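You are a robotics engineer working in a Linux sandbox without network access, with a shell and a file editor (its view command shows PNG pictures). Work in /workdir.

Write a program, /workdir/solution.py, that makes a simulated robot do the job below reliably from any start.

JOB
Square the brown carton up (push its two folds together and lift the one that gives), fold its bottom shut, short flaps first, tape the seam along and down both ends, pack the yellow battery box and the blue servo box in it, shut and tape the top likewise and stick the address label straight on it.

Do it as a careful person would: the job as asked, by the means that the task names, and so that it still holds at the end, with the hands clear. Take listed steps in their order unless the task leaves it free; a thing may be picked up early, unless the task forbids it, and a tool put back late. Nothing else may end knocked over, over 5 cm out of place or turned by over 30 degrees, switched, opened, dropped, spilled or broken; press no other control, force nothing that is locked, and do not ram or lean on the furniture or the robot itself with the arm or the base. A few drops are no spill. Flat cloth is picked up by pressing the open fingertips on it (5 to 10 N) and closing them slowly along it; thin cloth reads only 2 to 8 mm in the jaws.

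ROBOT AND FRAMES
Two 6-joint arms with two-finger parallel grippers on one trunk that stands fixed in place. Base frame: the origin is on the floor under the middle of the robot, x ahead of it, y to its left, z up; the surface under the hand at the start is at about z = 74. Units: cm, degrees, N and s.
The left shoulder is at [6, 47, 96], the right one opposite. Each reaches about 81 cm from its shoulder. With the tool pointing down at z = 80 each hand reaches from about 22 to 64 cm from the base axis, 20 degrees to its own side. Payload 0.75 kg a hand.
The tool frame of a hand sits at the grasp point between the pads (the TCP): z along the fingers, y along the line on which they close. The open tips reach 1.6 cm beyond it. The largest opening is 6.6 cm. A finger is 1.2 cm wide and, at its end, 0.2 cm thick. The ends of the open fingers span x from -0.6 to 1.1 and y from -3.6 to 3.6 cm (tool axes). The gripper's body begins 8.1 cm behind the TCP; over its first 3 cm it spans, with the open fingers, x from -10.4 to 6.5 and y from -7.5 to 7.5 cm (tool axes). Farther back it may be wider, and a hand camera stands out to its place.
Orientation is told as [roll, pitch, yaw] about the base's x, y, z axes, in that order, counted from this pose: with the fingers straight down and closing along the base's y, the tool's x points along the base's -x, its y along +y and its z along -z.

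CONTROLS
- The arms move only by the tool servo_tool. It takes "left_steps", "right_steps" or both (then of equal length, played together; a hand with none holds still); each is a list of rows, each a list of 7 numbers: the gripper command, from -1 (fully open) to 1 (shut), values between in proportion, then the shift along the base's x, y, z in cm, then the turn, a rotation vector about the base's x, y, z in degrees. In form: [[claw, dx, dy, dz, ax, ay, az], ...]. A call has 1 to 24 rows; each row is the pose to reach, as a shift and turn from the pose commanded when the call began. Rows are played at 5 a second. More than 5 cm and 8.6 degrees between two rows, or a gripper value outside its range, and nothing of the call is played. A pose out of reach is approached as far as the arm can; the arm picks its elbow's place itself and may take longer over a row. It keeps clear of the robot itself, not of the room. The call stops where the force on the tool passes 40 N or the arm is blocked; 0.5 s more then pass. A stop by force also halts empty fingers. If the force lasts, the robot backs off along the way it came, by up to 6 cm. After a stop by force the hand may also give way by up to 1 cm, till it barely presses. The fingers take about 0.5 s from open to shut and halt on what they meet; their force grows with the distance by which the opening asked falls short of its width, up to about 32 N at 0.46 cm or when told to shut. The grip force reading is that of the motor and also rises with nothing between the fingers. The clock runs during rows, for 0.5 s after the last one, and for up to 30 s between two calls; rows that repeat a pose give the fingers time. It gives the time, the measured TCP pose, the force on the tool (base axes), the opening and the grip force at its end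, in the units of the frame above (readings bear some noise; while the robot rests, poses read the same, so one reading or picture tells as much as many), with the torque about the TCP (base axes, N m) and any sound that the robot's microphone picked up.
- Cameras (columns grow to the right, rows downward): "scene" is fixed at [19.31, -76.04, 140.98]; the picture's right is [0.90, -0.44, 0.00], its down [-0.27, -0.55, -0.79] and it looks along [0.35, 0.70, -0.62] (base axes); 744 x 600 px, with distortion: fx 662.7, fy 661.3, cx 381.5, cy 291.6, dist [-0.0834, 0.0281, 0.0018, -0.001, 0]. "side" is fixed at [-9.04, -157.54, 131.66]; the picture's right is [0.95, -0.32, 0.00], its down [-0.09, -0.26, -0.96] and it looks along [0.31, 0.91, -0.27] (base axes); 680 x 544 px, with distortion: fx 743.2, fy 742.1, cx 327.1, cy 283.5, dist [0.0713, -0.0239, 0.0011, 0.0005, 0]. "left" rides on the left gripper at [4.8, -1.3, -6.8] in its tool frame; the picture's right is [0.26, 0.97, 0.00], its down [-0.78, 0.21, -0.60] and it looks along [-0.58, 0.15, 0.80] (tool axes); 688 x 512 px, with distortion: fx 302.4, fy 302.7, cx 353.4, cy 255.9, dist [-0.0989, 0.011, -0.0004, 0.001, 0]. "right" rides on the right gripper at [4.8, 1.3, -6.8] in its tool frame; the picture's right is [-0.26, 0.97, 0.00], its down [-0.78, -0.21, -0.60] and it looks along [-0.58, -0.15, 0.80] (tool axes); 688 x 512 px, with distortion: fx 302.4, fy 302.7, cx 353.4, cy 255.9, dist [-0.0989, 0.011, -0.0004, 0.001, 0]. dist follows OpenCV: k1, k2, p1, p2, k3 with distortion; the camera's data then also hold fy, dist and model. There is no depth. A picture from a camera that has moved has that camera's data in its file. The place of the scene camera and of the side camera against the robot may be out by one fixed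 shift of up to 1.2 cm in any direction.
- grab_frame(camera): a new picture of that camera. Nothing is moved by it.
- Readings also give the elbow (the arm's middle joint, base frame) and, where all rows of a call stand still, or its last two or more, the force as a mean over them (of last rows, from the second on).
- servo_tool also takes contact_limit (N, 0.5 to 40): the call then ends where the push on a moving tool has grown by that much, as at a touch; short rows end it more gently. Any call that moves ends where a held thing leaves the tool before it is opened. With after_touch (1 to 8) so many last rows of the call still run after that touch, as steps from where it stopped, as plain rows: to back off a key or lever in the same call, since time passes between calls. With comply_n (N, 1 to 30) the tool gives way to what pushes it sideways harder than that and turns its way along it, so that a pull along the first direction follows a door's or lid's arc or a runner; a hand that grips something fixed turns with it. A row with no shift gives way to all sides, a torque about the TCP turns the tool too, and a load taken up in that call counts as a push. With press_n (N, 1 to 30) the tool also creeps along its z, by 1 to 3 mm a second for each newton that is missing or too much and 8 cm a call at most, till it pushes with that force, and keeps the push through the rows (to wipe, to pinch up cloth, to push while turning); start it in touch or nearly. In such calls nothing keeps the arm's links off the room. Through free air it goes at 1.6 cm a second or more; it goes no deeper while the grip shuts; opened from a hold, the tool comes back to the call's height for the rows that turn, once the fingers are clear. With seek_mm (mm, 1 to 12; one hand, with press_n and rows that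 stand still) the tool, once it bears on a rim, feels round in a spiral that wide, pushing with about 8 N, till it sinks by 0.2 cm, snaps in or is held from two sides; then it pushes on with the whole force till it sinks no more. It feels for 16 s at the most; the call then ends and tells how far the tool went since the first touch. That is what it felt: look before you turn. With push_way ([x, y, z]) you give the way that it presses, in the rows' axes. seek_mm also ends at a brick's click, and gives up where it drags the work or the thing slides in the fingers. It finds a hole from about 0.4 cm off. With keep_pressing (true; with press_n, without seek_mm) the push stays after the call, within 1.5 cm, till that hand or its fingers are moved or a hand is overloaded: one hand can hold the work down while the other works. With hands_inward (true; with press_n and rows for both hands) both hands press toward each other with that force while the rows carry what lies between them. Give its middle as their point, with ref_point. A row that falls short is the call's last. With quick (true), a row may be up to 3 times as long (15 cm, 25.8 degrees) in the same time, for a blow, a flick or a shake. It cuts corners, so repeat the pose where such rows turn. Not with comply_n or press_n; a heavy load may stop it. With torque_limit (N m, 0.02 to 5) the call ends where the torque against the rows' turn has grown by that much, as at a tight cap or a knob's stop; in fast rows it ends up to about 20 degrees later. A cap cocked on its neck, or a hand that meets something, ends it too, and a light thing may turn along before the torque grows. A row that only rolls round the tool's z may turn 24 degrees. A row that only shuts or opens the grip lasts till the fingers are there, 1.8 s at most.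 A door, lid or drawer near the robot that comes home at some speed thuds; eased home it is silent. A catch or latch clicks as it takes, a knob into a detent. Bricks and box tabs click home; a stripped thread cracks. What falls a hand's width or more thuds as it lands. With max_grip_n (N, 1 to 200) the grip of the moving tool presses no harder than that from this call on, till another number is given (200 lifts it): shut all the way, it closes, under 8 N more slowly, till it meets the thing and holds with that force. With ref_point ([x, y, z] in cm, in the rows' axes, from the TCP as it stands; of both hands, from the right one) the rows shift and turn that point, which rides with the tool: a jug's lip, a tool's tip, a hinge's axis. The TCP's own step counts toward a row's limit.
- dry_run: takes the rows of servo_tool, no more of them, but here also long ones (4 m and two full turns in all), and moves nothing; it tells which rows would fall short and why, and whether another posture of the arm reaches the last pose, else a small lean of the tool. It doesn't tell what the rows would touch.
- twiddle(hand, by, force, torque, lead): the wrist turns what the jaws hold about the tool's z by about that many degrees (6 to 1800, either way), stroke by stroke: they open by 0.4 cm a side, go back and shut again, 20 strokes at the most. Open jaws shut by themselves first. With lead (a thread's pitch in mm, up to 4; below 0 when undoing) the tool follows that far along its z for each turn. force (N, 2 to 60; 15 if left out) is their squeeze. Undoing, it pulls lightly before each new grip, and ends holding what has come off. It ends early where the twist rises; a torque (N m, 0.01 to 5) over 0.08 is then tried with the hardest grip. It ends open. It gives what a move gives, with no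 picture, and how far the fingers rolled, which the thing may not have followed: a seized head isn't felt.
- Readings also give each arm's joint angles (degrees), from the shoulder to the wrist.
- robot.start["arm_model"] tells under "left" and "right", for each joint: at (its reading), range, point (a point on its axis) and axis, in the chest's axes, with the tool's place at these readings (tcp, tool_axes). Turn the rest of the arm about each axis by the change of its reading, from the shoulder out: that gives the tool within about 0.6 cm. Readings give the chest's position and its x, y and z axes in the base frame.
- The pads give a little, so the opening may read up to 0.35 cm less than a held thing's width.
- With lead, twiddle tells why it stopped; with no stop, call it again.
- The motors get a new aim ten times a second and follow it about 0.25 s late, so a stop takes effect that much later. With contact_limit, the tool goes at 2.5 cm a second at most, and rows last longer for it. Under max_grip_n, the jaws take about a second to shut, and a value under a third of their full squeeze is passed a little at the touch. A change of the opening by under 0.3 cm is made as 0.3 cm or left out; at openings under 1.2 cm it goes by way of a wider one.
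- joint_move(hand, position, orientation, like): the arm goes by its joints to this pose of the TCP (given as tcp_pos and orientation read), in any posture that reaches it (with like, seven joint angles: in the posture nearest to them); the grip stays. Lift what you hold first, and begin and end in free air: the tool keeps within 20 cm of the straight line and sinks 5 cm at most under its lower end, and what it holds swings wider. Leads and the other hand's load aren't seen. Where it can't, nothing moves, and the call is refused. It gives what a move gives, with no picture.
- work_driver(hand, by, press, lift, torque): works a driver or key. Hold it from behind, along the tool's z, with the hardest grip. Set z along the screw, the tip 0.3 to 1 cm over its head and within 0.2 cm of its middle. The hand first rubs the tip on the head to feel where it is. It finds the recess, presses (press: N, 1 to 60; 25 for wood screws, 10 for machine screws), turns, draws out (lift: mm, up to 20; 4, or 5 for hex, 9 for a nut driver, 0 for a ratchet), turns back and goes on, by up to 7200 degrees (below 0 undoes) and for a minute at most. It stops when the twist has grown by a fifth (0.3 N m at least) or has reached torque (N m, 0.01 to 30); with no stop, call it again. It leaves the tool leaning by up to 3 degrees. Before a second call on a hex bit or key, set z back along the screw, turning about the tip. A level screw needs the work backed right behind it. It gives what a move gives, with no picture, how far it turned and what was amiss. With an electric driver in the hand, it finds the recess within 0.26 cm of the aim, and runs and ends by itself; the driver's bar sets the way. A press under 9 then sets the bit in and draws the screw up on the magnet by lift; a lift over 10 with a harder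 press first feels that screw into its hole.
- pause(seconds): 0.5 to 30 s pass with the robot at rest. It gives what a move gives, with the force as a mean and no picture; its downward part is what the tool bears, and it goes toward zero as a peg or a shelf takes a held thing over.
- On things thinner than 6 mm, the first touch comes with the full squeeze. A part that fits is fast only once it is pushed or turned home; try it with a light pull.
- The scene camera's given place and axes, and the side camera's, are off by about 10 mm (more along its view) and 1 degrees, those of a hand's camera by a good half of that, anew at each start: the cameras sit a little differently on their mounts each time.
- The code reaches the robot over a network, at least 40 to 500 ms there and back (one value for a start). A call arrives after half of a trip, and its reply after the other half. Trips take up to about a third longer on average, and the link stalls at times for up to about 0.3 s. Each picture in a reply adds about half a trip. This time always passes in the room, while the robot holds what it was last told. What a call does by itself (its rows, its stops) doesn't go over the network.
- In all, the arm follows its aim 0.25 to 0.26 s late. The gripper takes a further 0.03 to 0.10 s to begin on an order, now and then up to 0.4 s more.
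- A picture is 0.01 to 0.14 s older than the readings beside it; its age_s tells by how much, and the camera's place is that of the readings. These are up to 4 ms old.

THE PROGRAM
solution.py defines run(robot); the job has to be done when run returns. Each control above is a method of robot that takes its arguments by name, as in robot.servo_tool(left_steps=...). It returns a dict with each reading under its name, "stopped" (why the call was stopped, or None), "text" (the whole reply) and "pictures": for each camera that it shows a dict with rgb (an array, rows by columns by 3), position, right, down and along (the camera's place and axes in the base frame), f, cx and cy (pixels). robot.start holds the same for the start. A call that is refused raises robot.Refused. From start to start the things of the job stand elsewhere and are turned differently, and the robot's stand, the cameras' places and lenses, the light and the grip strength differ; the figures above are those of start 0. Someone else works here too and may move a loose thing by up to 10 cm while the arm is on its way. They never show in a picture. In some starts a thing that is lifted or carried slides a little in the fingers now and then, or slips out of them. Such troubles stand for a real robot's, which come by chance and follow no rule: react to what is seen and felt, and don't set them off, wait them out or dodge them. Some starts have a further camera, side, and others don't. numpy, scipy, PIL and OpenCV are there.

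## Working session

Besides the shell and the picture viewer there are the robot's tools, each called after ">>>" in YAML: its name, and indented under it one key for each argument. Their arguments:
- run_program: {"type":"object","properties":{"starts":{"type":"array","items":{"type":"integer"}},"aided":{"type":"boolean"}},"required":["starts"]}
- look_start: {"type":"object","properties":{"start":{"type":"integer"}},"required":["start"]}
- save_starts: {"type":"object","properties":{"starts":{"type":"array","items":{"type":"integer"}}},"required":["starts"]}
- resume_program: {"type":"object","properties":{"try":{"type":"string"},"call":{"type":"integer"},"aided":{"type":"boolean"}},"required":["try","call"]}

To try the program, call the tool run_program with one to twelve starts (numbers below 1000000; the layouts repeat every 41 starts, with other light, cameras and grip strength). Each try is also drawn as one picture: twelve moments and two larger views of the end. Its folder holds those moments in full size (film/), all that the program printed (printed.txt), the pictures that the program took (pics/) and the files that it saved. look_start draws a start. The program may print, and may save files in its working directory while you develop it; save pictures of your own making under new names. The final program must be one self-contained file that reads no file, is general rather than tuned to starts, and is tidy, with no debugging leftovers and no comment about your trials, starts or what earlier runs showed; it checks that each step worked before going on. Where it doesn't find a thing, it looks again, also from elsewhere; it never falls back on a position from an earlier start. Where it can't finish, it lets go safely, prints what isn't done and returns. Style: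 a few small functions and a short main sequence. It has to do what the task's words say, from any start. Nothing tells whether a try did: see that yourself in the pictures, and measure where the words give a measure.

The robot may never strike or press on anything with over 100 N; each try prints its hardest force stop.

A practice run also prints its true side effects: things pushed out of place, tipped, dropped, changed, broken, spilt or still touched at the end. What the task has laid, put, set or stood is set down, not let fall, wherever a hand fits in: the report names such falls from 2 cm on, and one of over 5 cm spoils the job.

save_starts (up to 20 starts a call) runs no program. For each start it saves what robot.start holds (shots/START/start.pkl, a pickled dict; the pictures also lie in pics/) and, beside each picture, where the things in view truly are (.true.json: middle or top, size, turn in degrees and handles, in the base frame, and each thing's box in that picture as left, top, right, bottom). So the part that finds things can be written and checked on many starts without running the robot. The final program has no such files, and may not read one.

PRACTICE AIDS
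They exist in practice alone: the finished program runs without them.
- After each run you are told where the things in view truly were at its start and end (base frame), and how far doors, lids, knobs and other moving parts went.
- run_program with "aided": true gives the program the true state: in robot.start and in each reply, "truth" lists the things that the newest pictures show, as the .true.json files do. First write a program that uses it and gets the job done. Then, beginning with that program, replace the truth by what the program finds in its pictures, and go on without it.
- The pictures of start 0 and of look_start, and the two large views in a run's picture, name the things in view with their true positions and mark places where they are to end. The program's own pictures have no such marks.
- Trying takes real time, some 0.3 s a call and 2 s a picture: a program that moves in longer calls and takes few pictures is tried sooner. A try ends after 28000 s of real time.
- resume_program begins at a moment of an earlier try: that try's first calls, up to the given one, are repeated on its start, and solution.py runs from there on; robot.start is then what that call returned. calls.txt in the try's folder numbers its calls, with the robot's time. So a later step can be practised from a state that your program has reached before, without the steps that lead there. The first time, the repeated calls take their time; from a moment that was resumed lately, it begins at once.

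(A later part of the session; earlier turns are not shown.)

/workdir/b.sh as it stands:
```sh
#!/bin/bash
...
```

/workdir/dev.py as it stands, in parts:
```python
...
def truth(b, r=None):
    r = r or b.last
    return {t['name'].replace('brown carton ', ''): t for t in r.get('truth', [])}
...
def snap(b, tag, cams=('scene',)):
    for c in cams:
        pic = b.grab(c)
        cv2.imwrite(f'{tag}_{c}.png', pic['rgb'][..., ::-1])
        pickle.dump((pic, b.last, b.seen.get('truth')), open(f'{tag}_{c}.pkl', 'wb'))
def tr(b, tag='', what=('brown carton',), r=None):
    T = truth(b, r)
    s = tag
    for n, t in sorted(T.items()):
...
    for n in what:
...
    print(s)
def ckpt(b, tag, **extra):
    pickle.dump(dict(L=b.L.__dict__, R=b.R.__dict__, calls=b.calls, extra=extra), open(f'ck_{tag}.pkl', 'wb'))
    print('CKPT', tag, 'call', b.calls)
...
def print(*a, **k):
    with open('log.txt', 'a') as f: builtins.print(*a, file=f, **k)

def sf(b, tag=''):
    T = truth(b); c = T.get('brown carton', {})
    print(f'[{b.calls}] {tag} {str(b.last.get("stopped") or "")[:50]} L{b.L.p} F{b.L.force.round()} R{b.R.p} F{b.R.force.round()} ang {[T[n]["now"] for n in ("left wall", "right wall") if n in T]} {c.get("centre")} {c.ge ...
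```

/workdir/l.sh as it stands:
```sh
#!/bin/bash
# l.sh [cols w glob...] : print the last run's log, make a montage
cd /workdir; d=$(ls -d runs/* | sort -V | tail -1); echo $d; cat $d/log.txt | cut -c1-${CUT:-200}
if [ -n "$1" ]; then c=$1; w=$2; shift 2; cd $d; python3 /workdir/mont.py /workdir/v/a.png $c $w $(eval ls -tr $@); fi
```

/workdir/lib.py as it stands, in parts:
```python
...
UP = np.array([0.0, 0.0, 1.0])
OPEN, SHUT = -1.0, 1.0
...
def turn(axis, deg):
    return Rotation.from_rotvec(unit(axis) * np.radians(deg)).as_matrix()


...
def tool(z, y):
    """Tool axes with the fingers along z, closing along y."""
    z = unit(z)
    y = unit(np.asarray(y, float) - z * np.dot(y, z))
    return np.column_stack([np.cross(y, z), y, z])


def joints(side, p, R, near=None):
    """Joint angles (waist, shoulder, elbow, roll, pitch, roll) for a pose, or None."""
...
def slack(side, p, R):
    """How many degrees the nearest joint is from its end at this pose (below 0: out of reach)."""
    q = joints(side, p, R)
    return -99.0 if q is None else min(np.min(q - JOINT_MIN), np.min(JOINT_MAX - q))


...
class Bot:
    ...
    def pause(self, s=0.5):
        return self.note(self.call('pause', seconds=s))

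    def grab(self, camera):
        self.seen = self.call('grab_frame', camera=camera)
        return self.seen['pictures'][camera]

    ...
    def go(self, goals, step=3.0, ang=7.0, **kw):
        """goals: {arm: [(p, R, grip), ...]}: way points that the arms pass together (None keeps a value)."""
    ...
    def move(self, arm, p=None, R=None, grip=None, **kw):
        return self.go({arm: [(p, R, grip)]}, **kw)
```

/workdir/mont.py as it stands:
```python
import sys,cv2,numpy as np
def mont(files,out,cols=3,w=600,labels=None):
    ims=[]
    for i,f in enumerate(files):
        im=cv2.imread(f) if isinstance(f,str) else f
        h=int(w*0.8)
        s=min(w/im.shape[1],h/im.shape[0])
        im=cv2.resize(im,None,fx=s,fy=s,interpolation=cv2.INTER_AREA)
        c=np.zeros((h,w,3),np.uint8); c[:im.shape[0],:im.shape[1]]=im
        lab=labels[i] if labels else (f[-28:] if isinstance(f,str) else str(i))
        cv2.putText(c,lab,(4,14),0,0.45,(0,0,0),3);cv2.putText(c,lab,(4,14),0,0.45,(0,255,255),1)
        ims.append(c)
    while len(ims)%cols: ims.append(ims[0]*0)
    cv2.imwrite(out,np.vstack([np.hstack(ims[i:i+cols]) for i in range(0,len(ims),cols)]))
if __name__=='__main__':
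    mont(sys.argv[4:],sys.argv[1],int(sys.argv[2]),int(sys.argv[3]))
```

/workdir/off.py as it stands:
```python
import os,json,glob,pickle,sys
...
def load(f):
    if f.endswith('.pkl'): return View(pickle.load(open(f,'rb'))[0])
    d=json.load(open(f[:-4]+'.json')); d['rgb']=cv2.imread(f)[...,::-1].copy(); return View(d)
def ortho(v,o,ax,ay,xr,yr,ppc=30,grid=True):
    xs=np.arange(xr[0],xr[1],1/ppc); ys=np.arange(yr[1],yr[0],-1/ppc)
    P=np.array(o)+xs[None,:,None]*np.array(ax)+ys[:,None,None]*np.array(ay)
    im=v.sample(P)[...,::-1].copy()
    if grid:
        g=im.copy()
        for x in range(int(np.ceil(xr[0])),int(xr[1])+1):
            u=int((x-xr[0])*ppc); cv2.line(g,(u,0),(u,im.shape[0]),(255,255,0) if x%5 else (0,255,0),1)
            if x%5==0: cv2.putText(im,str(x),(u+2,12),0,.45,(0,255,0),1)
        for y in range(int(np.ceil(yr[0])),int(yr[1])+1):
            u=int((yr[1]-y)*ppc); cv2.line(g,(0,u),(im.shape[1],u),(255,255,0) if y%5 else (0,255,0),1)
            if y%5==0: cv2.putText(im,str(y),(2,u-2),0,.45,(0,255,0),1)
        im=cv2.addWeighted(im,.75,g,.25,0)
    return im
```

```bash
cd /workdir
cat > e.py <<'E'
def run(robot):
    b = Bot(robot); L, R = b.L, b.R
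    T = truth(b); c = np.array(T['brown carton']['centre']); c[2] = 74
    u = turn(UP, T['brown carton']['yaw'])[:, 0]; h = np.cross(UP, u)
    def P(a, d, z): return c + a * u + d * h + z * UP
    def pose(tip, Rm): return tip - 1.6 * Rm[:, 2], Rm
    RL = tool(-UP + 0.4 * u, h); RR = tool(-UP, -u)
    b.go({L: [(*pose(P(-3, 0, 8), RL), SHUT), pose(P(-3, 0, 2.5), RL)], R: [(*pose(P(17, 14, 8), RR), SHUT), pose(P(17, 14, 1.5), RR)]})
    for a in (L, R):
        b.move(a, a.aim_p - 4.5 * UP, step=0.4, contact_limit=5)
    b.go({L: [(L.p - 0.9 * UP, None)]}); sf(b, 'down')
    b.grab('right')
    def arc(a, r=7.0): t = np.radians(a); return pose(P(17, 4.55 + r * np.cos(t) + 0.6, 0.85 + r * np.sin(t) - 0.6), RR)
    b.move(R, *arc(0, 6.0), step=0.5); sf(b, 'push'); tr(b)
    for a in (15, 30, 45, 60):
        b.move(R, *arc(a, 6.0), step=0.5); sf(b, f'a{a}'); tr(b)
    snap(b, 'a', ['scene', 'right'])
    def rel(a):
        p = R.aim_p.copy(); b.move(R, p + 6 * h); tr(b, 'released'); b.pause(3); tr(b, 'later'); b.move(R, p)
    rel(60)
    for hh, zz in ((5, 4), (3, 4), (1.5, 3.5)):
        b.move(R, *pose(P(17, hh, zz), RR), step=0.7); sf(b, f'h{hh}'); tr(b)
        p = R.aim_p.copy(); b.move(R, p + 8 * h); tr(b, 'released');  b.pause(3); tr(b, 'later')
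        if hh == 3: ckpt(b, 'a', c=c, u=u)
    snap(b, 'ab', ['scene', 'right'])
E
./b.sh e.py
```

```text
(no output)
```

>>> run_program:
  starts: [13]
  aided: true

```text
start 13: the program ran to its end; ended at 55 s after 26 calls; force stops 0; side effects: parcel left is still touched; picture: runs/013_start13/film.png
truly, at the start (base frame, cm): brown carton middle [37.1, 2.3, 74.2], turned -90.0 degrees; yellow battery box middle [39.3, 23.6, 75.7], turned -106.0 degrees; brown carton inside top [33.2, 2.3, 81.3], turned -90.0 degrees; blue servo box middle [30.3, 22.1, 75.4], turned 24.0 degrees; address label middle [51.9, 19.0, 81.5], turned -102.0 degrees; brown carton back bottom flap middle [29.0, -11.7, 75.1], turned to 0.0 degrees (shut 90.0, open 0.0); brown carton back wall middle [37.1, -11.7, 75.1], turned to 178.0 degrees (shut 90.0, open 0.0); brown carton right bottom flap middle [29.4, -14.7, 74.4], turned to -0.0 degrees (shut 90.0, open 0.0); brown carton front bottom flap middle [29.0, 2.3, 74.2], turned to 0.0 degrees (shut 90.0, open 0.0); brown carton left bottom flap middle [29.4, 5.3, 74.8], turned to 0.0 degrees (shut 90.0, open 0.0); brown carton right wall middle [37.2, -14.8, 74.4], turned to 2.0 degrees (shut 90.0, open 0.0); brown carton left wall middle [37.1, 5.3, 74.8], turned to 2.0 degrees (shut 90.0, open 0.0); brown carton back top flap middle [45.3, -11.7, 75.1], turned to 0.0 degrees (shut 90.0, open 0.0); brown carton right top flap middle [44.9, -14.7, 74.4], turned to -0.0 degrees (shut 90.0, open 0.0); brown carton front top flap middle [45.3, 2.3, 74.2], turned to 0.0 degrees (shut 90.0, open 0.0); brown carton left top flap middle [44.9, 5.3, 74.8], turned to 0.0 degrees (shut 90.0, open 0.0)
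truly, at the end (base frame, cm): brown carton middle [36.8, 2.1, 74.2], turned -96.0 degrees; yellow battery box middle [39.3, 23.6, 75.7], turned -106.0 degrees; brown carton inside top [32.8, 2.5, 81.3], turned -96.0 degrees; blue servo box middle [30.3, 22.1, 75.4], turned 24.0 degrees; address label middle [51.9, 19.0, 81.5], turned -102.0 degrees; brown carton left wall middle [37.1, 5.1, 74.8], turned to 2.0 degrees (shut 90.0, open 0.0); brown carton back top flap middle [43.5, -12.6, 75.1], turned to -0.3 degrees (shut 90.0, open 0.0); brown carton right top flap middle [42.8, -15.6, 74.4], turned to -0.0 degrees (shut 90.0, open 0.0); brown carton left bottom flap middle [29.4, 5.9, 74.8], turned to 0.0 degrees (shut 90.0, open 0.0); brown carton left top flap middle [44.8, 4.3, 74.8], turned to 0.0 degrees (shut 90.0, open 0.0); brown carton front bottom flap middle [28.7, 2.9, 74.2], turned to 0.0 degrees (shut 90.0, open 0.0); brown carton front top flap middle [44.9, 1.3, 74.2], turned to 0.0 degrees (shut 90.0, open 0.0); brown carton back wall middle [35.4, -11.8, 75.1], turned to 178.0 degrees (shut 90.0, open 0.0); brown carton right wall middle [35.1, -14.8, 74.4], turned to 2.0 degrees (shut 90.0, open 0.0); red tape gun middle [42.9, -31.5, 76.9], turned -1.0 degrees; brown carton back bottom flap middle [27.3, -11.0, 75.1], turned to 0.0 degrees (shut 90.0, open 0.0)
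truly, parts that move: brown carton back bottom flap turns from 90 (shut) to 0 (open) degrees: 0 at the start, 0 to 0 on the way, 0 at the end; brown carton back wall turns from 90 (shut) to 0 (open) degrees: 178 at the start, 178 to 178 on the way, 178 at the end; brown carton right bottom flap turns from 90 (shut) to 0 (open) degrees: -0 at the start, -0 to -0 on the way, -0 at the end; brown carton front bottom flap turns from 90 (shut) to 0 (open) degrees: 0 at the start, 0 to 0 on the way, 0 at the end; brown carton left bottom flap turns from 90 (shut) to 0 (open) degrees: 0 at the start, 0 to 0 on the way, 0 at the end; brown carton right wall turns from 90 (shut) to 0 (open) degrees: 2 at the start, 2 to 2 on the way, 2 at the end; brown carton left wall turns from 90 (shut) to 0 (open) degrees: 2 at the start, 2 to 2 on the way, 2 at the end; brown carton back top flap turns from 90 (shut) to 0 (open) degrees: 0 at the start, -0.3 to 0.3 on the way, -0.3 at the end
```

```bash
cd /workdir; ./l.sh 4 450 'a*.png' | cut -c1-150
```

```text
runs/013_start13
[4] down  L[37.13  5.89 77.4 ] F[-3.  4.  5.] R[ 51.13 -14.86  75.73] F[12.  8.  0.] ang [2.0, 2.0] [37.2, 2.1, 74.2] -90.0 tilt 0
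[6] push  L[37.28  5.76 77.43] F[ 1. -1.  3.] R[ 48.49 -15.17  75.7 ] F[13.  5. -0.] ang [2.0, 2.0] [36.9, 2.1, 74.2] -94.0 tilt 0
 | bbf 0.0 | btf 0.3 | bw 178.0 | fbf 0.0 | ftf 0.0 | lbf 0.0 | ltf 0.0 | lw 2.0 | rtf -0.0 | rw 2.0 || brown carton [36.9, 2.1, 74.2] yaw -94.0 tilt 
[7] a15  L[37.27  5.76 77.41] F[ 1. -0.  6.] R[ 47.78 -14.92  76.5 ] F[ 9.  6. -3.] ang [2.0, 2.0] [36.8, 2.1, 74.2] -95.0 tilt 0
 | bbf 0.0 | btf 0.2 | bw 178.0 | fbf 0.0 | ftf 0.0 | lbf 0.0 | ltf 0.0 | lw 2.0 | rtf -0.0 | rw 2.0 || brown carton [36.8, 2.1, 74.2] yaw -95.0 tilt 
[8] a30  L[37.26  5.76 77.4 ] F[ 1. -0.  6.] R[ 47.28 -14.95  77.9 ] F[10.  7. -5.] ang [2.0, 2.0] [36.8, 2.1, 74.2] -96.0 tilt 0
 | bbf 0.0 | btf -0.3 | bw 178.0 | fbf 0.0 | ftf 0.0 | lbf 0.0 | ltf 0.0 | lw 2.0 | rtf -0.0 | rw 2.0 || brown carton [36.8, 2.1, 74.2] yaw -96.0 tilt
[9] a45  L[37.27  5.76 77.39] F[ 0. -0.  6.] R[ 46.3  -14.86  79.22] F[10.  7. -4.] ang [2.0, 2.0] [36.8, 2.1, 74.2] -96.0 tilt 0
 | bbf 0.0 | btf -0.3 | bw 178.0 | fbf 0.0 | ftf 0.0 | lbf 0.0 | ltf 0.0 | lw 2.0 | rtf -0.0 | rw 2.0 || brown carton [36.8, 2.1, 74.2] yaw -96.0 tilt
[10] a60  L[37.27  5.76 77.39] F[ 0. -1.  6.] R[ 44.99 -15.01  80.26] F[ 9.  9. -2.] ang [2.0, 2.0] [36.8, 2.1, 74.2] -96.0 tilt 0
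 | btf -0.3 | bw 178.0 | fbf 0.0 | ftf 0.0 | lbf 0.0 | ltf 0.0 | lw 2.0 | rbf -0.0 | rtf -0.0 | rw 2.0 || brown carton [36.8, 2.1, 74.2] yaw -96.0 til
released | bbf 0.0 | btf -0.3 | bw 178.0 | fbf 0.0 | ftf 0.0 | lbf 0.0 | ltf 0.0 | lw 2.0 | rtf -0.0 | rw 2.0 || brown carton [36.8, 2.1, 74.2] yaw -9
later | bbf 0.0 | btf -0.3 | bw 178.0 | fbf 0.0 | ftf 0.0 | lbf 0.0 | ltf 0.0 | lw 2.0 | rtf -0.0 | rw 2.0 || brown carton [36.8, 2.1, 74.2] yaw -96.0
[16] h5  L[37.28  5.76 77.39] F[-0. -0.  7.] R[ 41.82 -14.96  79.06] F[ 8.  7. -3.] ang [2.0, 2.0] [36.8, 2.1, 74.2] -96.0 tilt 0
 | bbf 0.0 | btf -0.3 | bw 178.0 | fbf 0.0 | ftf 0.0 | lbf 0.0 | ltf 0.0 | lw 2.0 | rbf -0.0 | rtf -0.0 | rw 2.0 || brown carton [36.8, 2.1, 74.2] yaw
released | bbf 0.0 | btf -0.3 | bw 178.0 | fbf 0.0 | ftf 0.0 | lbf 0.0 | ltf 0.0 | lw 2.0 | rtf -0.0 | rw 2.0 || brown carton [36.8, 2.1, 74.2] yaw -9
later | bbf 0.0 | btf -0.3 | bw 178.0 | fbf 0.0 | ftf 0.0 | lbf 0.0 | ltf 0.0 | lw 2.0 | rtf -0.0 | rw 2.0 || brown carton [36.8, 2.1, 74.2] yaw -96.0
[19] h3  L[37.29  5.76 77.39] F[-0.  0.  6.] R[ 39.99 -14.9   79.25] F[ 8.  7. -2.] ang [2.0, 2.0] [36.8, 2.1, 74.2] -96.0 tilt 0
 | bbf 0.0 | btf -0.3 | bw 178.0 | fbf 0.0 | ftf 0.0 | lbf 0.0 | ltf 0.0 | lw 2.0 | rbf -0.0 | rtf -0.0 | rw 2.0 || brown carton [36.8, 2.1, 74.2] yaw
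released | bbf 0.0 | btf -0.3 | bw 178.0 | fbf 0.0 | ftf 0.0 | lbf 0.0 | ltf 0.0 | lw 2.0 | rtf -0.0 | rw 2.0 || brown carton [36.8, 2.1, 74.2] yaw -9
later | bbf 0.0 | btf -0.3 | bw 178.0 | fbf 0.0 | ftf 0.0 | lbf 0.0 | ltf 0.0 | lw 2.0 | rtf -0.0 | rw 2.0 || brown carton [36.8, 2.1, 74.2] yaw -96.0
CKPT a call 21
[22] h1.5  L[37.29  5.75 77.39] F[0. 0. 6.] R[ 38.37 -14.93  78.73] F[ 7.  7. -4.] ang [2.0, 2.0] [36.8, 2.1, 74.2] -96.0 tilt 0
 | bbf 0.0 | btf -0.3 | bw 178.0 | fbf 0.0 | ftf 0.0 | lbf 0.0 | ltf 0.0 | lw 2.0 | rbf -0.0 | rtf -0.0 | rw 2.0 || brown carton [36.8, 2.1, 74.2] yaw
released | bbf 0.0 | btf -0.3 | bw 178.0 | fbf 0.0 | ftf 0.0 | lbf 0.0 | ltf 0.0 | lw 2.0 | rtf -0.0 | rw 2.0 || brown carton [36.8, 2.1, 74.2] yaw -9
later | bbf 0.0 | btf -0.3 | bw 178.0 | fbf 0.0 | ftf 0.0 | lbf 0.0 | ltf 0.0 | lw 2.0 | rtf -0.0 | rw 2.0 || brown carton [36.8, 2.1, 74.2] yaw -96.0
```

View /workdir/v/a.png

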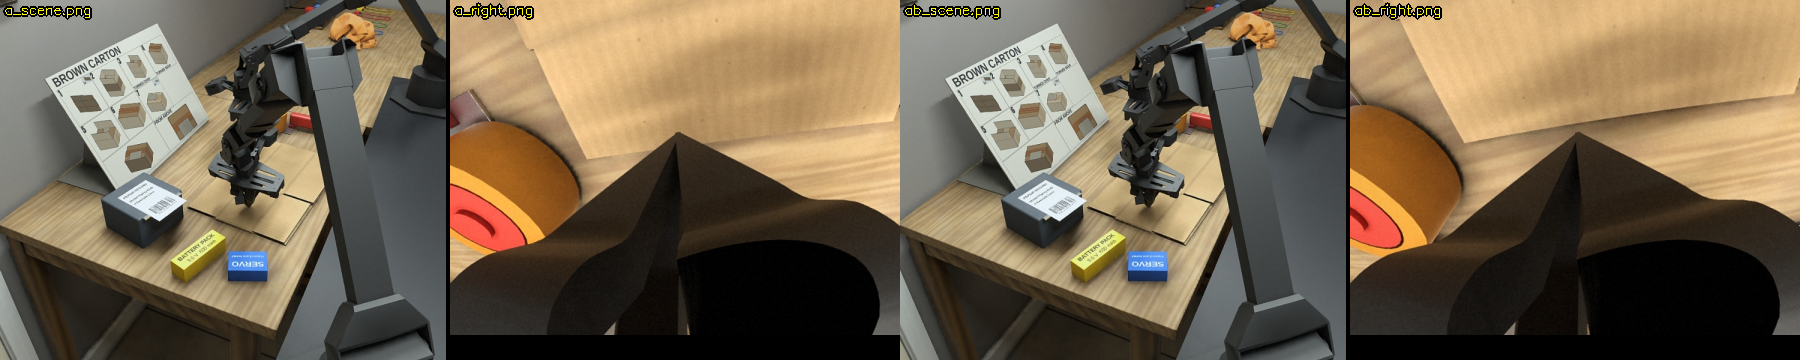

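```bash
cd /workdir; ls; cat lib.py cam.py dev.py b.sh l.sh
```

```text
b.sh
cam.py
dev.py
e.py
kin.py
l.sh
lib.py
mont.py
off.py
pics
runs
shots
solution.py
start0
summ.py
v
import numpy as np
import cv2
from scipy.spatial.transform import Rotation

DOWN = np.diag([-1.0, 1.0, -1.0])      # tool axes with the fingers straight down
UP = np.array([0.0, 0.0, 1.0])
OPEN, SHUT = -1.0, 1.0
JOINT_MIN = np.array([-175, -104, 16, -175, -105, -175])
JOINT_MAX = np.array([175, 70, 178, 175, 126, 175])


def unit(v):
    v = np.asarray(v, float)
    return v / np.linalg.norm(v)


def turn(axis, deg):
    return Rotation.from_rotvec(unit(axis) * np.radians(deg)).as_matrix()


def rotvec(R):
    return np.degrees(Rotation.from_matrix(R).as_rotvec())


def tool(z, y):
    """Tool axes with the fingers along z, closing along y."""
    z = unit(z)
    y = unit(np.asarray(y, float) - z * np.dot(y, z))
    return np.column_stack([np.cross(y, z), y, z])


def joints(side, p, R, near=None):
    """Joint angles (waist, shoulder, elbow, roll, pitch, roll) for a pose, or None."""
    s = 1 if side == 'right' else -1
    w = np.asarray(p) - 20 * R[:, 2] - [6, -47 * s, 96]
    a1 = np.arctan2(w[1], w[0])
    r, upper = np.hypot(w[0], w[1]), np.hypot(5.95, 30)
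    d = np.hypot(r, w[2])
    c = (d * d - upper ** 2 - 900) / (60 * upper)
    if abs(c) > 1:
        return None
    bend, off = np.arccos(c), np.arctan2(5.95, 30)
    a2 = np.arctan2(r, w[2]) - np.arctan2(30 * np.sin(bend), upper + 30 * np.cos(bend)) - off
    a3 = bend + off
    M = (turn(UP, np.degrees(a1)) @ turn([0, 1, 0], np.degrees(a2 + a3))).T @ R
    a5 = np.arccos(np.clip(M[2, 2], -1, 1))
    a4, a6 = np.arctan2(M[1, 2], M[0, 2]), np.arctan2(M[2, 1], -M[2, 0])
    both = [np.degrees([a1, a2, a3, a4, a5, a6]), np.degrees([a1, a2, a3, a4 + np.pi, -a5, a6 + np.pi])]
    both = [((q + 180) % 360 - 180) * [s, 1, 1, s, 1, s] for q in both]
    return both[0] if near is None else min(both, key=lambda q: np.abs(q - near).sum())


def slack(side, p, R):
    """How many degrees the nearest joint is from its end at this pose (below 0: out of reach)."""
    q = joints(side, p, R)
    return -99.0 if q is None else min(np.min(q - JOINT_MIN), np.min(JOINT_MAX - q))


class Arm:
    def __init__(self, side):
        self.side = side
        self.grip = OPEN
        self.aim_p = self.aim_R = None

    def read(self, r):
        s = self.side
        self.p = np.array(r[s + '_tcp_pos'], float)
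        self.R = Rotation.from_euler('xyz', r[s + '_orientation'], degrees=True).as_matrix() @ DOWN
        self.force = np.array(r.get(s + '_mean force', r[s + '_force']), float)
        self.torque = np.array(r[s + '_ft_torque'], float)
        self.width = r[s + '_width']
        self.q = np.delete(np.array(r[s + '_joint angles'], float), 2)
        if self.aim_p is None:
            self.aim_p, self.aim_R = self.p.copy(), self.R.copy()


class Bot:
    def __init__(self, robot):
        self.robot = robot
        self.L, self.R = Arm('left'), Arm('right')
        self.calls = 0
        self.last = robot.start
        if 'left_tcp_pos' in robot.start:
            self.note(robot.start)

    def note(self, r):
        self.last = r
        self.L.read(r)
        self.R.read(r)
        return r

    def call(self, name, **kw):
        self.calls += 1
        return getattr(self.robot, name)(**kw)

    def pause(self, s=0.5):
        return self.note(self.call('pause', seconds=s))

    def grab(self, camera):
        self.seen = self.call('grab_frame', camera=camera)
        return self.seen['pictures'][camera]

    def play(self, paths, **kw):
        """paths: {arm: [(p, R, grip), ...]}, one pose a row. Gives the reason of a stop, or None."""
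        n = max(len(v) for v in paths.values())
        paths = {a: list(v) + [v[-1]] * (n - len(v)) for a, v in paths.items()}
        for a, v in paths.items():
            for k, (p, R, g) in enumerate(v):
                if slack(a.side, p, R) < 0:
                    print('REACH', a.side, k, len(v), p, R[:, 2], joints(a.side, p, R))
                    break
        for i in range(0, n, 24):
            rows = {a.side + '_steps': [[float(g), *map(float, p - a.aim_p), *map(float, rotvec(R @ a.aim_R.T))]
                                        for p, R, g in v[i:i + 24]] for a, v in paths.items()}
            r = self.note(self.call('servo_tool', **rows, **kw))
            why = r['stopped'] or ('out of reach' if 'out of reach' in r['text'] else None)
            for a, v in paths.items():
                a.aim_p, a.aim_R, a.grip = v[i:i + 24][-1]
                if why:
                    a.aim_p, a.aim_R = a.p.copy(), a.R.copy()
            if why:
                return why
        return None

    def go(self, goals, step=3.0, ang=7.0, **kw):
        """goals: {arm: [(p, R, grip), ...]}: way points that the arms pass together (None keeps a value)."""
        now = {a: (a.aim_p, a.aim_R, a.grip) for a in goals}
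        paths = {a: [] for a in goals}
        for k in range(max(len(v) for v in goals.values())):
            to = {}
            for a, v in goals.items():
                g = tuple(v[min(k, len(v) - 1)]) + (None,) * 3
                to[a] = [now[a][i] if g[i] is None else np.asarray(g[i], float) for i in range(3)]
            n = max(max(np.linalg.norm(to[a][0] - now[a][0]) / step,
                        np.linalg.norm(rotvec(to[a][1] @ now[a][1].T)) / ang) for a in goals)
            n = max(1, int(np.ceil(n - 1e-6)))
            for a in goals:
                (p0, R0, _), (p1, R1, g) = now[a], to[a]
                w = np.radians(rotvec(R1 @ R0.T))
                paths[a] += [(p0 + (p1 - p0) * t, Rotation.from_rotvec(w * t).as_matrix() @ R0, float(g))
                             for t in np.arange(1, n + 1) / n]
            now = to
        return self.play(paths, **kw)

    def move(self, arm, p=None, R=None, grip=None, **kw):
        return self.go({arm: [(p, R, grip)]}, **kw)


class View:
    """A picture with its camera: projects points and casts rays, in the base frame."""

    def __init__(self, pic):
        self.rgb = np.asarray(pic['rgb'])
        self.p = np.array(pic['position'], float)
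        u, _, vt = np.linalg.svd(np.column_stack([pic['right'], pic['down'], pic['along']]))
        self.R = u @ vt
        self.K = np.array([[pic['f'], 0, pic['cx']], [0, pic.get('fy', pic['f']), pic['cy']], [0, 0, 1.0]])
        self.dist = np.array(pic.get('dist', np.zeros(5)), float)

    def project(self, P):
        c = (np.asarray(P, float) - self.p) @ self.R
        z = np.maximum(c[..., 2], 1e-3)
        x, y = c[..., 0] / z, c[..., 1] / z
        k1, k2, p1, p2, k3 = self.dist
        r2 = np.minimum(x * x + y * y, 3.0)
        k = 1 + r2 * (k1 + r2 * (k2 + r2 * k3))
        xd = x * k + 2 * p1 * x * y + p2 * (r2 + 2 * x * x)
        yd = y * k + p1 * (r2 + 2 * y * y) + 2 * p2 * x * y
        return np.stack([self.K[0, 0] * xd + self.K[0, 2], self.K[1, 1] * yd + self.K[1, 2]], -1)

    def rays(self, uv):
        uv = np.asarray(uv, float)
        stop = (cv2.TERM_CRITERIA_COUNT, 25, 0)
        n = cv2.undistortPointsIter(uv.reshape(-1, 1, 2), self.K, self.dist, None, None, stop).reshape(uv.shape)
        return np.concatenate([n, np.ones(uv.shape[:-1] + (1,))], -1) @ self.R.T

    def on_plane(self, uv, point, normal=UP):
        d = self.rays(uv)
        return self.p + d * (np.dot(np.asarray(point, float) - self.p, normal) / (d @ normal))[..., None]

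    def at_height(self, uv, z):
        return self.on_plane(uv, [0, 0, z])

    def sample(self, P, image=None):
        uv = self.project(P).astype(np.float32)
        return cv2.remap(self.rgb if image is None else image, uv[..., 0], uv[..., 1], cv2.INTER_LINEAR)

# ---------------------------------------------------------------- development helpers
import pickle, os
np.set_printoptions(precision=2, suppress=True, linewidth=160)
CAMT = {'left': (np.array([4.8, -1.3, -6.8]), np.array([[0.26, 0.97, 0], [-0.78, 0.21, -0.6], [-0.58, 0.15, 0.8]]).T),
        'right': (np.array([4.8, 1.3, -6.8]), np.array([[-0.26, 0.97, 0], [-0.78, -0.21, -0.6], [-0.58, -0.15, 0.8]]).T)}
def truth(b, r=None):
    r = r or b.last
    return {t['name'].replace('brown carton ', ''): t for t in r.get('truth', [])}
def st(b, tag='', arms='LR'):
    s = f'[{b.calls}] {tag} {str(b.last.get("stopped") or "")[:70]}'
    for n in arms:
        a = getattr(b, n)
        s += f'\n    {n} p={a.p} aim-p={a.aim_p - a.p} dR={rotvec(a.aim_R @ a.R.T).round(1)} F={a.force.round(1)} T={a.torque} w={a.width} q={a.q.round().astype(int)}'
    snd = [l for l in b.last['text'].split('\n') if not l.startswith(('left_', 'right_', 'chest', 'time_s', 'right joints', 'left joints', 'stopped in'))]
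    print(s, snd or '')
def snap(b, tag, cams=('scene',)):
    for c in cams:
        pic = b.grab(c)
        cv2.imwrite(f'{tag}_{c}.png', pic['rgb'][..., ::-1])
        pickle.dump((pic, b.last, b.seen.get('truth')), open(f'{tag}_{c}.pkl', 'wb'))
def tr(b, tag='', what=('brown carton',), r=None):
    T = truth(b, r)
    s = tag
    for n, t in sorted(T.items()):
        if 'now' in t: s += f' | {"".join(w[0] for w in n.split())} {t["now"]:.1f}'
    for n in what:
        if n in T: t = T[n]; s += f' || {n} {t.get("centre", t.get("top"))} yaw {t["yaw"]} tilt {t.get("tilt")} z {t.get("foot_top_z")}'
    print(s)
def ckpt(b, tag, **extra):
    pickle.dump(dict(L=b.L.__dict__, R=b.R.__dict__, calls=b.calls, extra=extra), open(f'ck_{tag}.pkl', 'wb'))
    print('CKPT', tag, 'call', b.calls)
def restore(b, path):
    d = pickle.load(open('/workdir/runs/' + path, 'rb'))
    b.L.__dict__.update(d['L']); b.R.__dict__.update(d['R']); b.calls = d['calls']
    return d['extra']
def look_pose(side, at, frm, yhint):
    """tool pose that puts the hand camera at frm, looking to at"""
    c, C = CAMT[side]
    u, _, vt = np.linalg.svd(C); C = u @ vt
    W = tool(np.array(at, float) - frm, yhint); W = np.column_stack([W[:, 1], -W[:, 0], W[:, 2]])
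    R = W @ C.T
    return np.array(frm) - R @ c, R
import builtins
def print(*a, **k):
    with open('log.txt', 'a') as f: builtins.print(*a, file=f, **k)

def sf(b, tag=''):
    T = truth(b); c = T.get('brown carton', {})
    print(f'[{b.calls}] {tag} {str(b.last.get("stopped") or "")[:50]} L{b.L.p} F{b.L.force.round()} R{b.R.p} F{b.R.force.round()} ang {[T[n]["now"] for n in ("left wall", "right wall") if n in T]} {c.get("centre")} {c.get("yaw")} tilt {c.get("tilt")}')
#!/bin/bash
cd /workdir; cat lib.py cam.py dev.py "$@" > solution.py; python3 -c "import solution"
#!/bin/bash
# l.sh [cols w glob...] : print the last run's log, make a montage
cd /workdir; d=$(ls -d runs/* | sort -V | tail -1); echo $d; cat $d/log.txt | cut -c1-${CUT:-200}
if [ -n "$1" ]; then c=$1; w=$2; shift 2; cd $d; python3 /workdir/mont.py /workdir/v/a.png $c $w $(eval ls -tr $@); fi
```

```bash
cd /workdir; cat e.py; cat off.py; cat mont.py; cat shots/13/pics/000_scene.true.json | head -c 6000
```

```text
def run(robot):
    b = Bot(robot); L, R = b.L, b.R
    T = truth(b); c = np.array(T['brown carton']['centre']); c[2] = 74
    u = turn(UP, T['brown carton']['yaw'])[:, 0]; h = np.cross(UP, u)
    def P(a, d, z): return c + a * u + d * h + z * UP
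    def pose(tip, Rm): return tip - 1.6 * Rm[:, 2], Rm
    RL = tool(-UP + 0.4 * u, h); RR = tool(-UP, -u)
    b.go({L: [(*pose(P(-3, 0, 8), RL), SHUT), pose(P(-3, 0, 2.5), RL)], R: [(*pose(P(17, 14, 8), RR), SHUT), pose(P(17, 14, 1.5), RR)]})
    for a in (L, R):
        b.move(a, a.aim_p - 4.5 * UP, step=0.4, contact_limit=5)
    b.go({L: [(L.p - 0.9 * UP, None)]}); sf(b, 'down')
    b.grab('right')
    def arc(a, r=7.0): t = np.radians(a); return pose(P(17, 4.55 + r * np.cos(t) + 0.6, 0.85 + r * np.sin(t) - 0.6), RR)
    b.move(R, *arc(0, 6.0), step=0.5); sf(b, 'push'); tr(b)
    for a in (15, 30, 45, 60):
        b.move(R, *arc(a, 6.0), step=0.5); sf(b, f'a{a}'); tr(b)
    snap(b, 'a', ['scene', 'right'])
    def rel(a):
        p = R.aim_p.copy(); b.move(R, p + 6 * h); tr(b, 'released'); b.pause(3); tr(b, 'later'); b.move(R, p)
    rel(60)
    for hh, zz in ((5, 4), (3, 4), (1.5, 3.5)):
        b.move(R, *pose(P(17, hh, zz), RR), step=0.7); sf(b, f'h{hh}'); tr(b)
        p = R.aim_p.copy(); b.move(R, p + 8 * h); tr(b, 'released');  b.pause(3); tr(b, 'later')
        if hh == 3: ckpt(b, 'a', c=c, u=u)
    snap(b, 'ab', ['scene', 'right'])
import os,json,glob,pickle,sys
exec(open('/workdir/lib.py').read()+open('/workdir/cam.py').read()+open('/workdir/dev.py').read()); print=builtins.print
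def load(f):
    if f.endswith('.pkl'): return View(pickle.load(open(f,'rb'))[0])
    d=json.load(open(f[:-4]+'.json')); d['rgb']=cv2.imread(f)[...,::-1].copy(); return View(d)
def ortho(v,o,ax,ay,xr,yr,ppc=30,grid=True):
    xs=np.arange(xr[0],xr[1],1/ppc); ys=np.arange(yr[1],yr[0],-1/ppc)
    P=np.array(o)+xs[None,:,None]*np.array(ax)+ys[:,None,None]*np.array(ay)
    im=v.sample(P)[...,::-1].copy()
    if grid:
        g=im.copy()
        for x in range(int(np.ceil(xr[0])),int(xr[1])+1):
            u=int((x-xr[0])*ppc); cv2.line(g,(u,0),(u,im.shape[0]),(255,255,0) if x%5 else (0,255,0),1)
            if x%5==0: cv2.putText(im,str(x),(u+2,12),0,.45,(0,255,0),1)
        for y in range(int(np.ceil(yr[0])),int(yr[1])+1):
            u=int((yr[1]-y)*ppc); cv2.line(g,(0,u),(im.shape[1],u),(255,255,0) if y%5 else (0,255,0),1)
            if y%5==0: cv2.putText(im,str(y),(2,u-2),0,.45,(0,255,0),1)
        im=cv2.addWeighted(im,.75,g,.25,0)
    return im
import sys,cv2,numpy as np
def mont(files,out,cols=3,w=600,labels=None):
    ims=[]
    for i,f in enumerate(files):
        im=cv2.imread(f) if isinstance(f,str) else f
        h=int(w*0.8)
        s=min(w/im.shape[1],h/im.shape[0])
        im=cv2.resize(im,None,fx=s,fy=s,interpolation=cv2.INTER_AREA)
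        c=np.zeros((h,w,3),np.uint8); c[:im.shape[0],:im.shape[1]]=im
        lab=labels[i] if labels else (f[-28:] if isinstance(f,str) else str(i))
        cv2.putText(c,lab,(4,14),0,0.45,(0,0,0),3);cv2.putText(c,lab,(4,14),0,0.45,(0,255,255),1)
        ims.append(c)
    while len(ims)%cols: ims.append(ims[0]*0)
    cv2.imwrite(out,np.vstack([np.hstack(ims[i:i+cols]) for i in range(0,len(ims),cols)]))
if __name__=='__main__':
    mont(sys.argv[4:],sys.argv[1],int(sys.argv[2]),int(sys.argv[3]))
{"time_s": 0.0, "things": [{"name": "brown carton", "centre": [37.1, 2.3, 74.2], "size": [20.0, 9.1, 0.4], "yaw": -90.0, "tilt": 0, "foot_top_z": [74.0, 74.3], "box": [358, 320, 469, 391]}, {"name": "yellow battery box", "centre": [39.3, 23.6, 75.7], "size": [11.0, 3.5, 3.5], "yaw": -106.0, "tilt": 0, "foot_top_z": [74.0, 77.5], "box": [284, 382, 376, 472]}, {"name": "brown carton inside", "top": [33.2, 2.3, 81.3], "size": [18.8, 12.8], "yaw": -90.0}, {"name": "blue servo box", "centre": [30.3, 22.1, 75.4], "size": [7.0, 4.8, 2.8], "yaw": 24.0, "tilt": 0, "foot_top_z": [74.0, 76.8], "box": [380, 419, 447, 469]}, {"name": "address label", "centre": [51.9, 19.0, 81.5], "size": [7.6, 11.4, 0.0], "yaw": -102.0, "tilt": 0, "foot_top_z": [81.4, 81.6], "box": [196, 300, 312, 369]}, {"name": "brown carton back bottom flap", "centre": [29.0, -11.7, 75.1], "handles": [[26.3, -15.0, 75.1]], "moves": "turns", "axis": [0.0, -1.0, 0.0], "pivot": [32.6, -11.7, 75.1], "now": 0.0, "shut_open": [90.0, 0.0], "box": [468, 250, 555, 334]}, {"name": "brown carton back wall", "centre": [37.1, -11.7, 75.1], "moves": "turns", "axis": [-1.0, 0.0, 0.0], "pivot": [37.2, -21.7, 74.9], "now": 178.0, "shut_open": [90.0, 0.0], "box": [403, 236, 511, 321]}, {"name": "brown carton right bottom flap", "centre": [29.4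, -14.7, 74.4], "handles": [[26.7, -12.5, 74.3]], "moves": "turns", "axis": [0.0, 1.0, -0.03], "pivot": [33.0, -14.7, 74.4], "now": -0.0, "shut_open": [90.0, 0.0]}, {"name": "brown carton front bottom flap", "centre": [29.0, 2.3, 74.2], "handles": [[26.3, 5.5, 74.2]], "moves": "turns", "axis": [0.0, 1.0, 0.0], "pivot": [32.6, 2.3, 74.2], "now": 0.0, "shut_open": [90.0, 0.0], "box": [427, 315, 529, 407]}, {"name": "brown carton left bottom flap", "centre": [29.4, 5.3, 74.8], "handles": [[26.7, 3.0, 74.9]], "moves": "turns", "axis": [0.0, -1.0, 0.03], "pivot": [33.0, 5.3, 74.8], "now": 0.0, "shut_open": [90.0, 0.0], "box": [425, 320, 514, 403]}, {"name": "brown carton right wall", "centre": [37.2, -14.8, 74.4], "moves": "turns", "axis": [-1.0, 0.0, 0.0], "pivot": [37.1, -7.7, 74.3], "now": 2.0, "shut_open": [90.0, 0.0]}, {"name": "brown carton left wall", "centre": [37.1, 5.3, 74.8], "moves": "turns", "axis": [-1.0, 0.0, 0.0], "pivot": [37.1, -1.7, 74.9], "now": 2.0, "shut_open": [90.0, 0.0], "box": [361, 304, 464, 388]}, {"name": "brown carton back top flap", "centre": [45.3, -11.7, 75.1], "handles": [[48.0, -11.7, 75.1]], "moves": "turns", "axis": [0.0, 1.0, 0.0], "pivot": [41.7, -11.7, 75.1], "now": 0.0, "shut_open": [90.0, 0.0], "box": [358, 228, 453, 304]}, {"name": "brown carton right top flap", "centre": [44.9, -14.7, 74.4], "handles": [[47.6, -14.7, 74.4]], "moves": "turns", "axis": [0.0, -1.0, 0.03], "pivot": [41.3, -14.7, 74.4], "now": -0.0, "shut_open": [90.0, 0.0]}, {"name": "brown carton front top flap", "centre": [45.3, 2.3, 74.2], "handles": [[48.0, 2.3, 74.2]], "moves": "turns", "axis": [0.0, -1.0, 0.0], "pivot": [41.7, 2.3, 74.2], "now": 0.0, "shut_open": [90.0, 0.0], "box": [310, 292, 403, 369]}, {"name": "brown carton left top flap", "centre": [44.9, 5.3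, 74.8], "handles": [[47.6, 5.3, 74.8]], "moves": "turns", "axis": [0.0, 1.0, -0.03], "pivot": [41.3, 5.3, 74.8], "now": 0.0, "shut_open": [90.0, 0.0], "box": [312, 293, 405, 367]}]}
```

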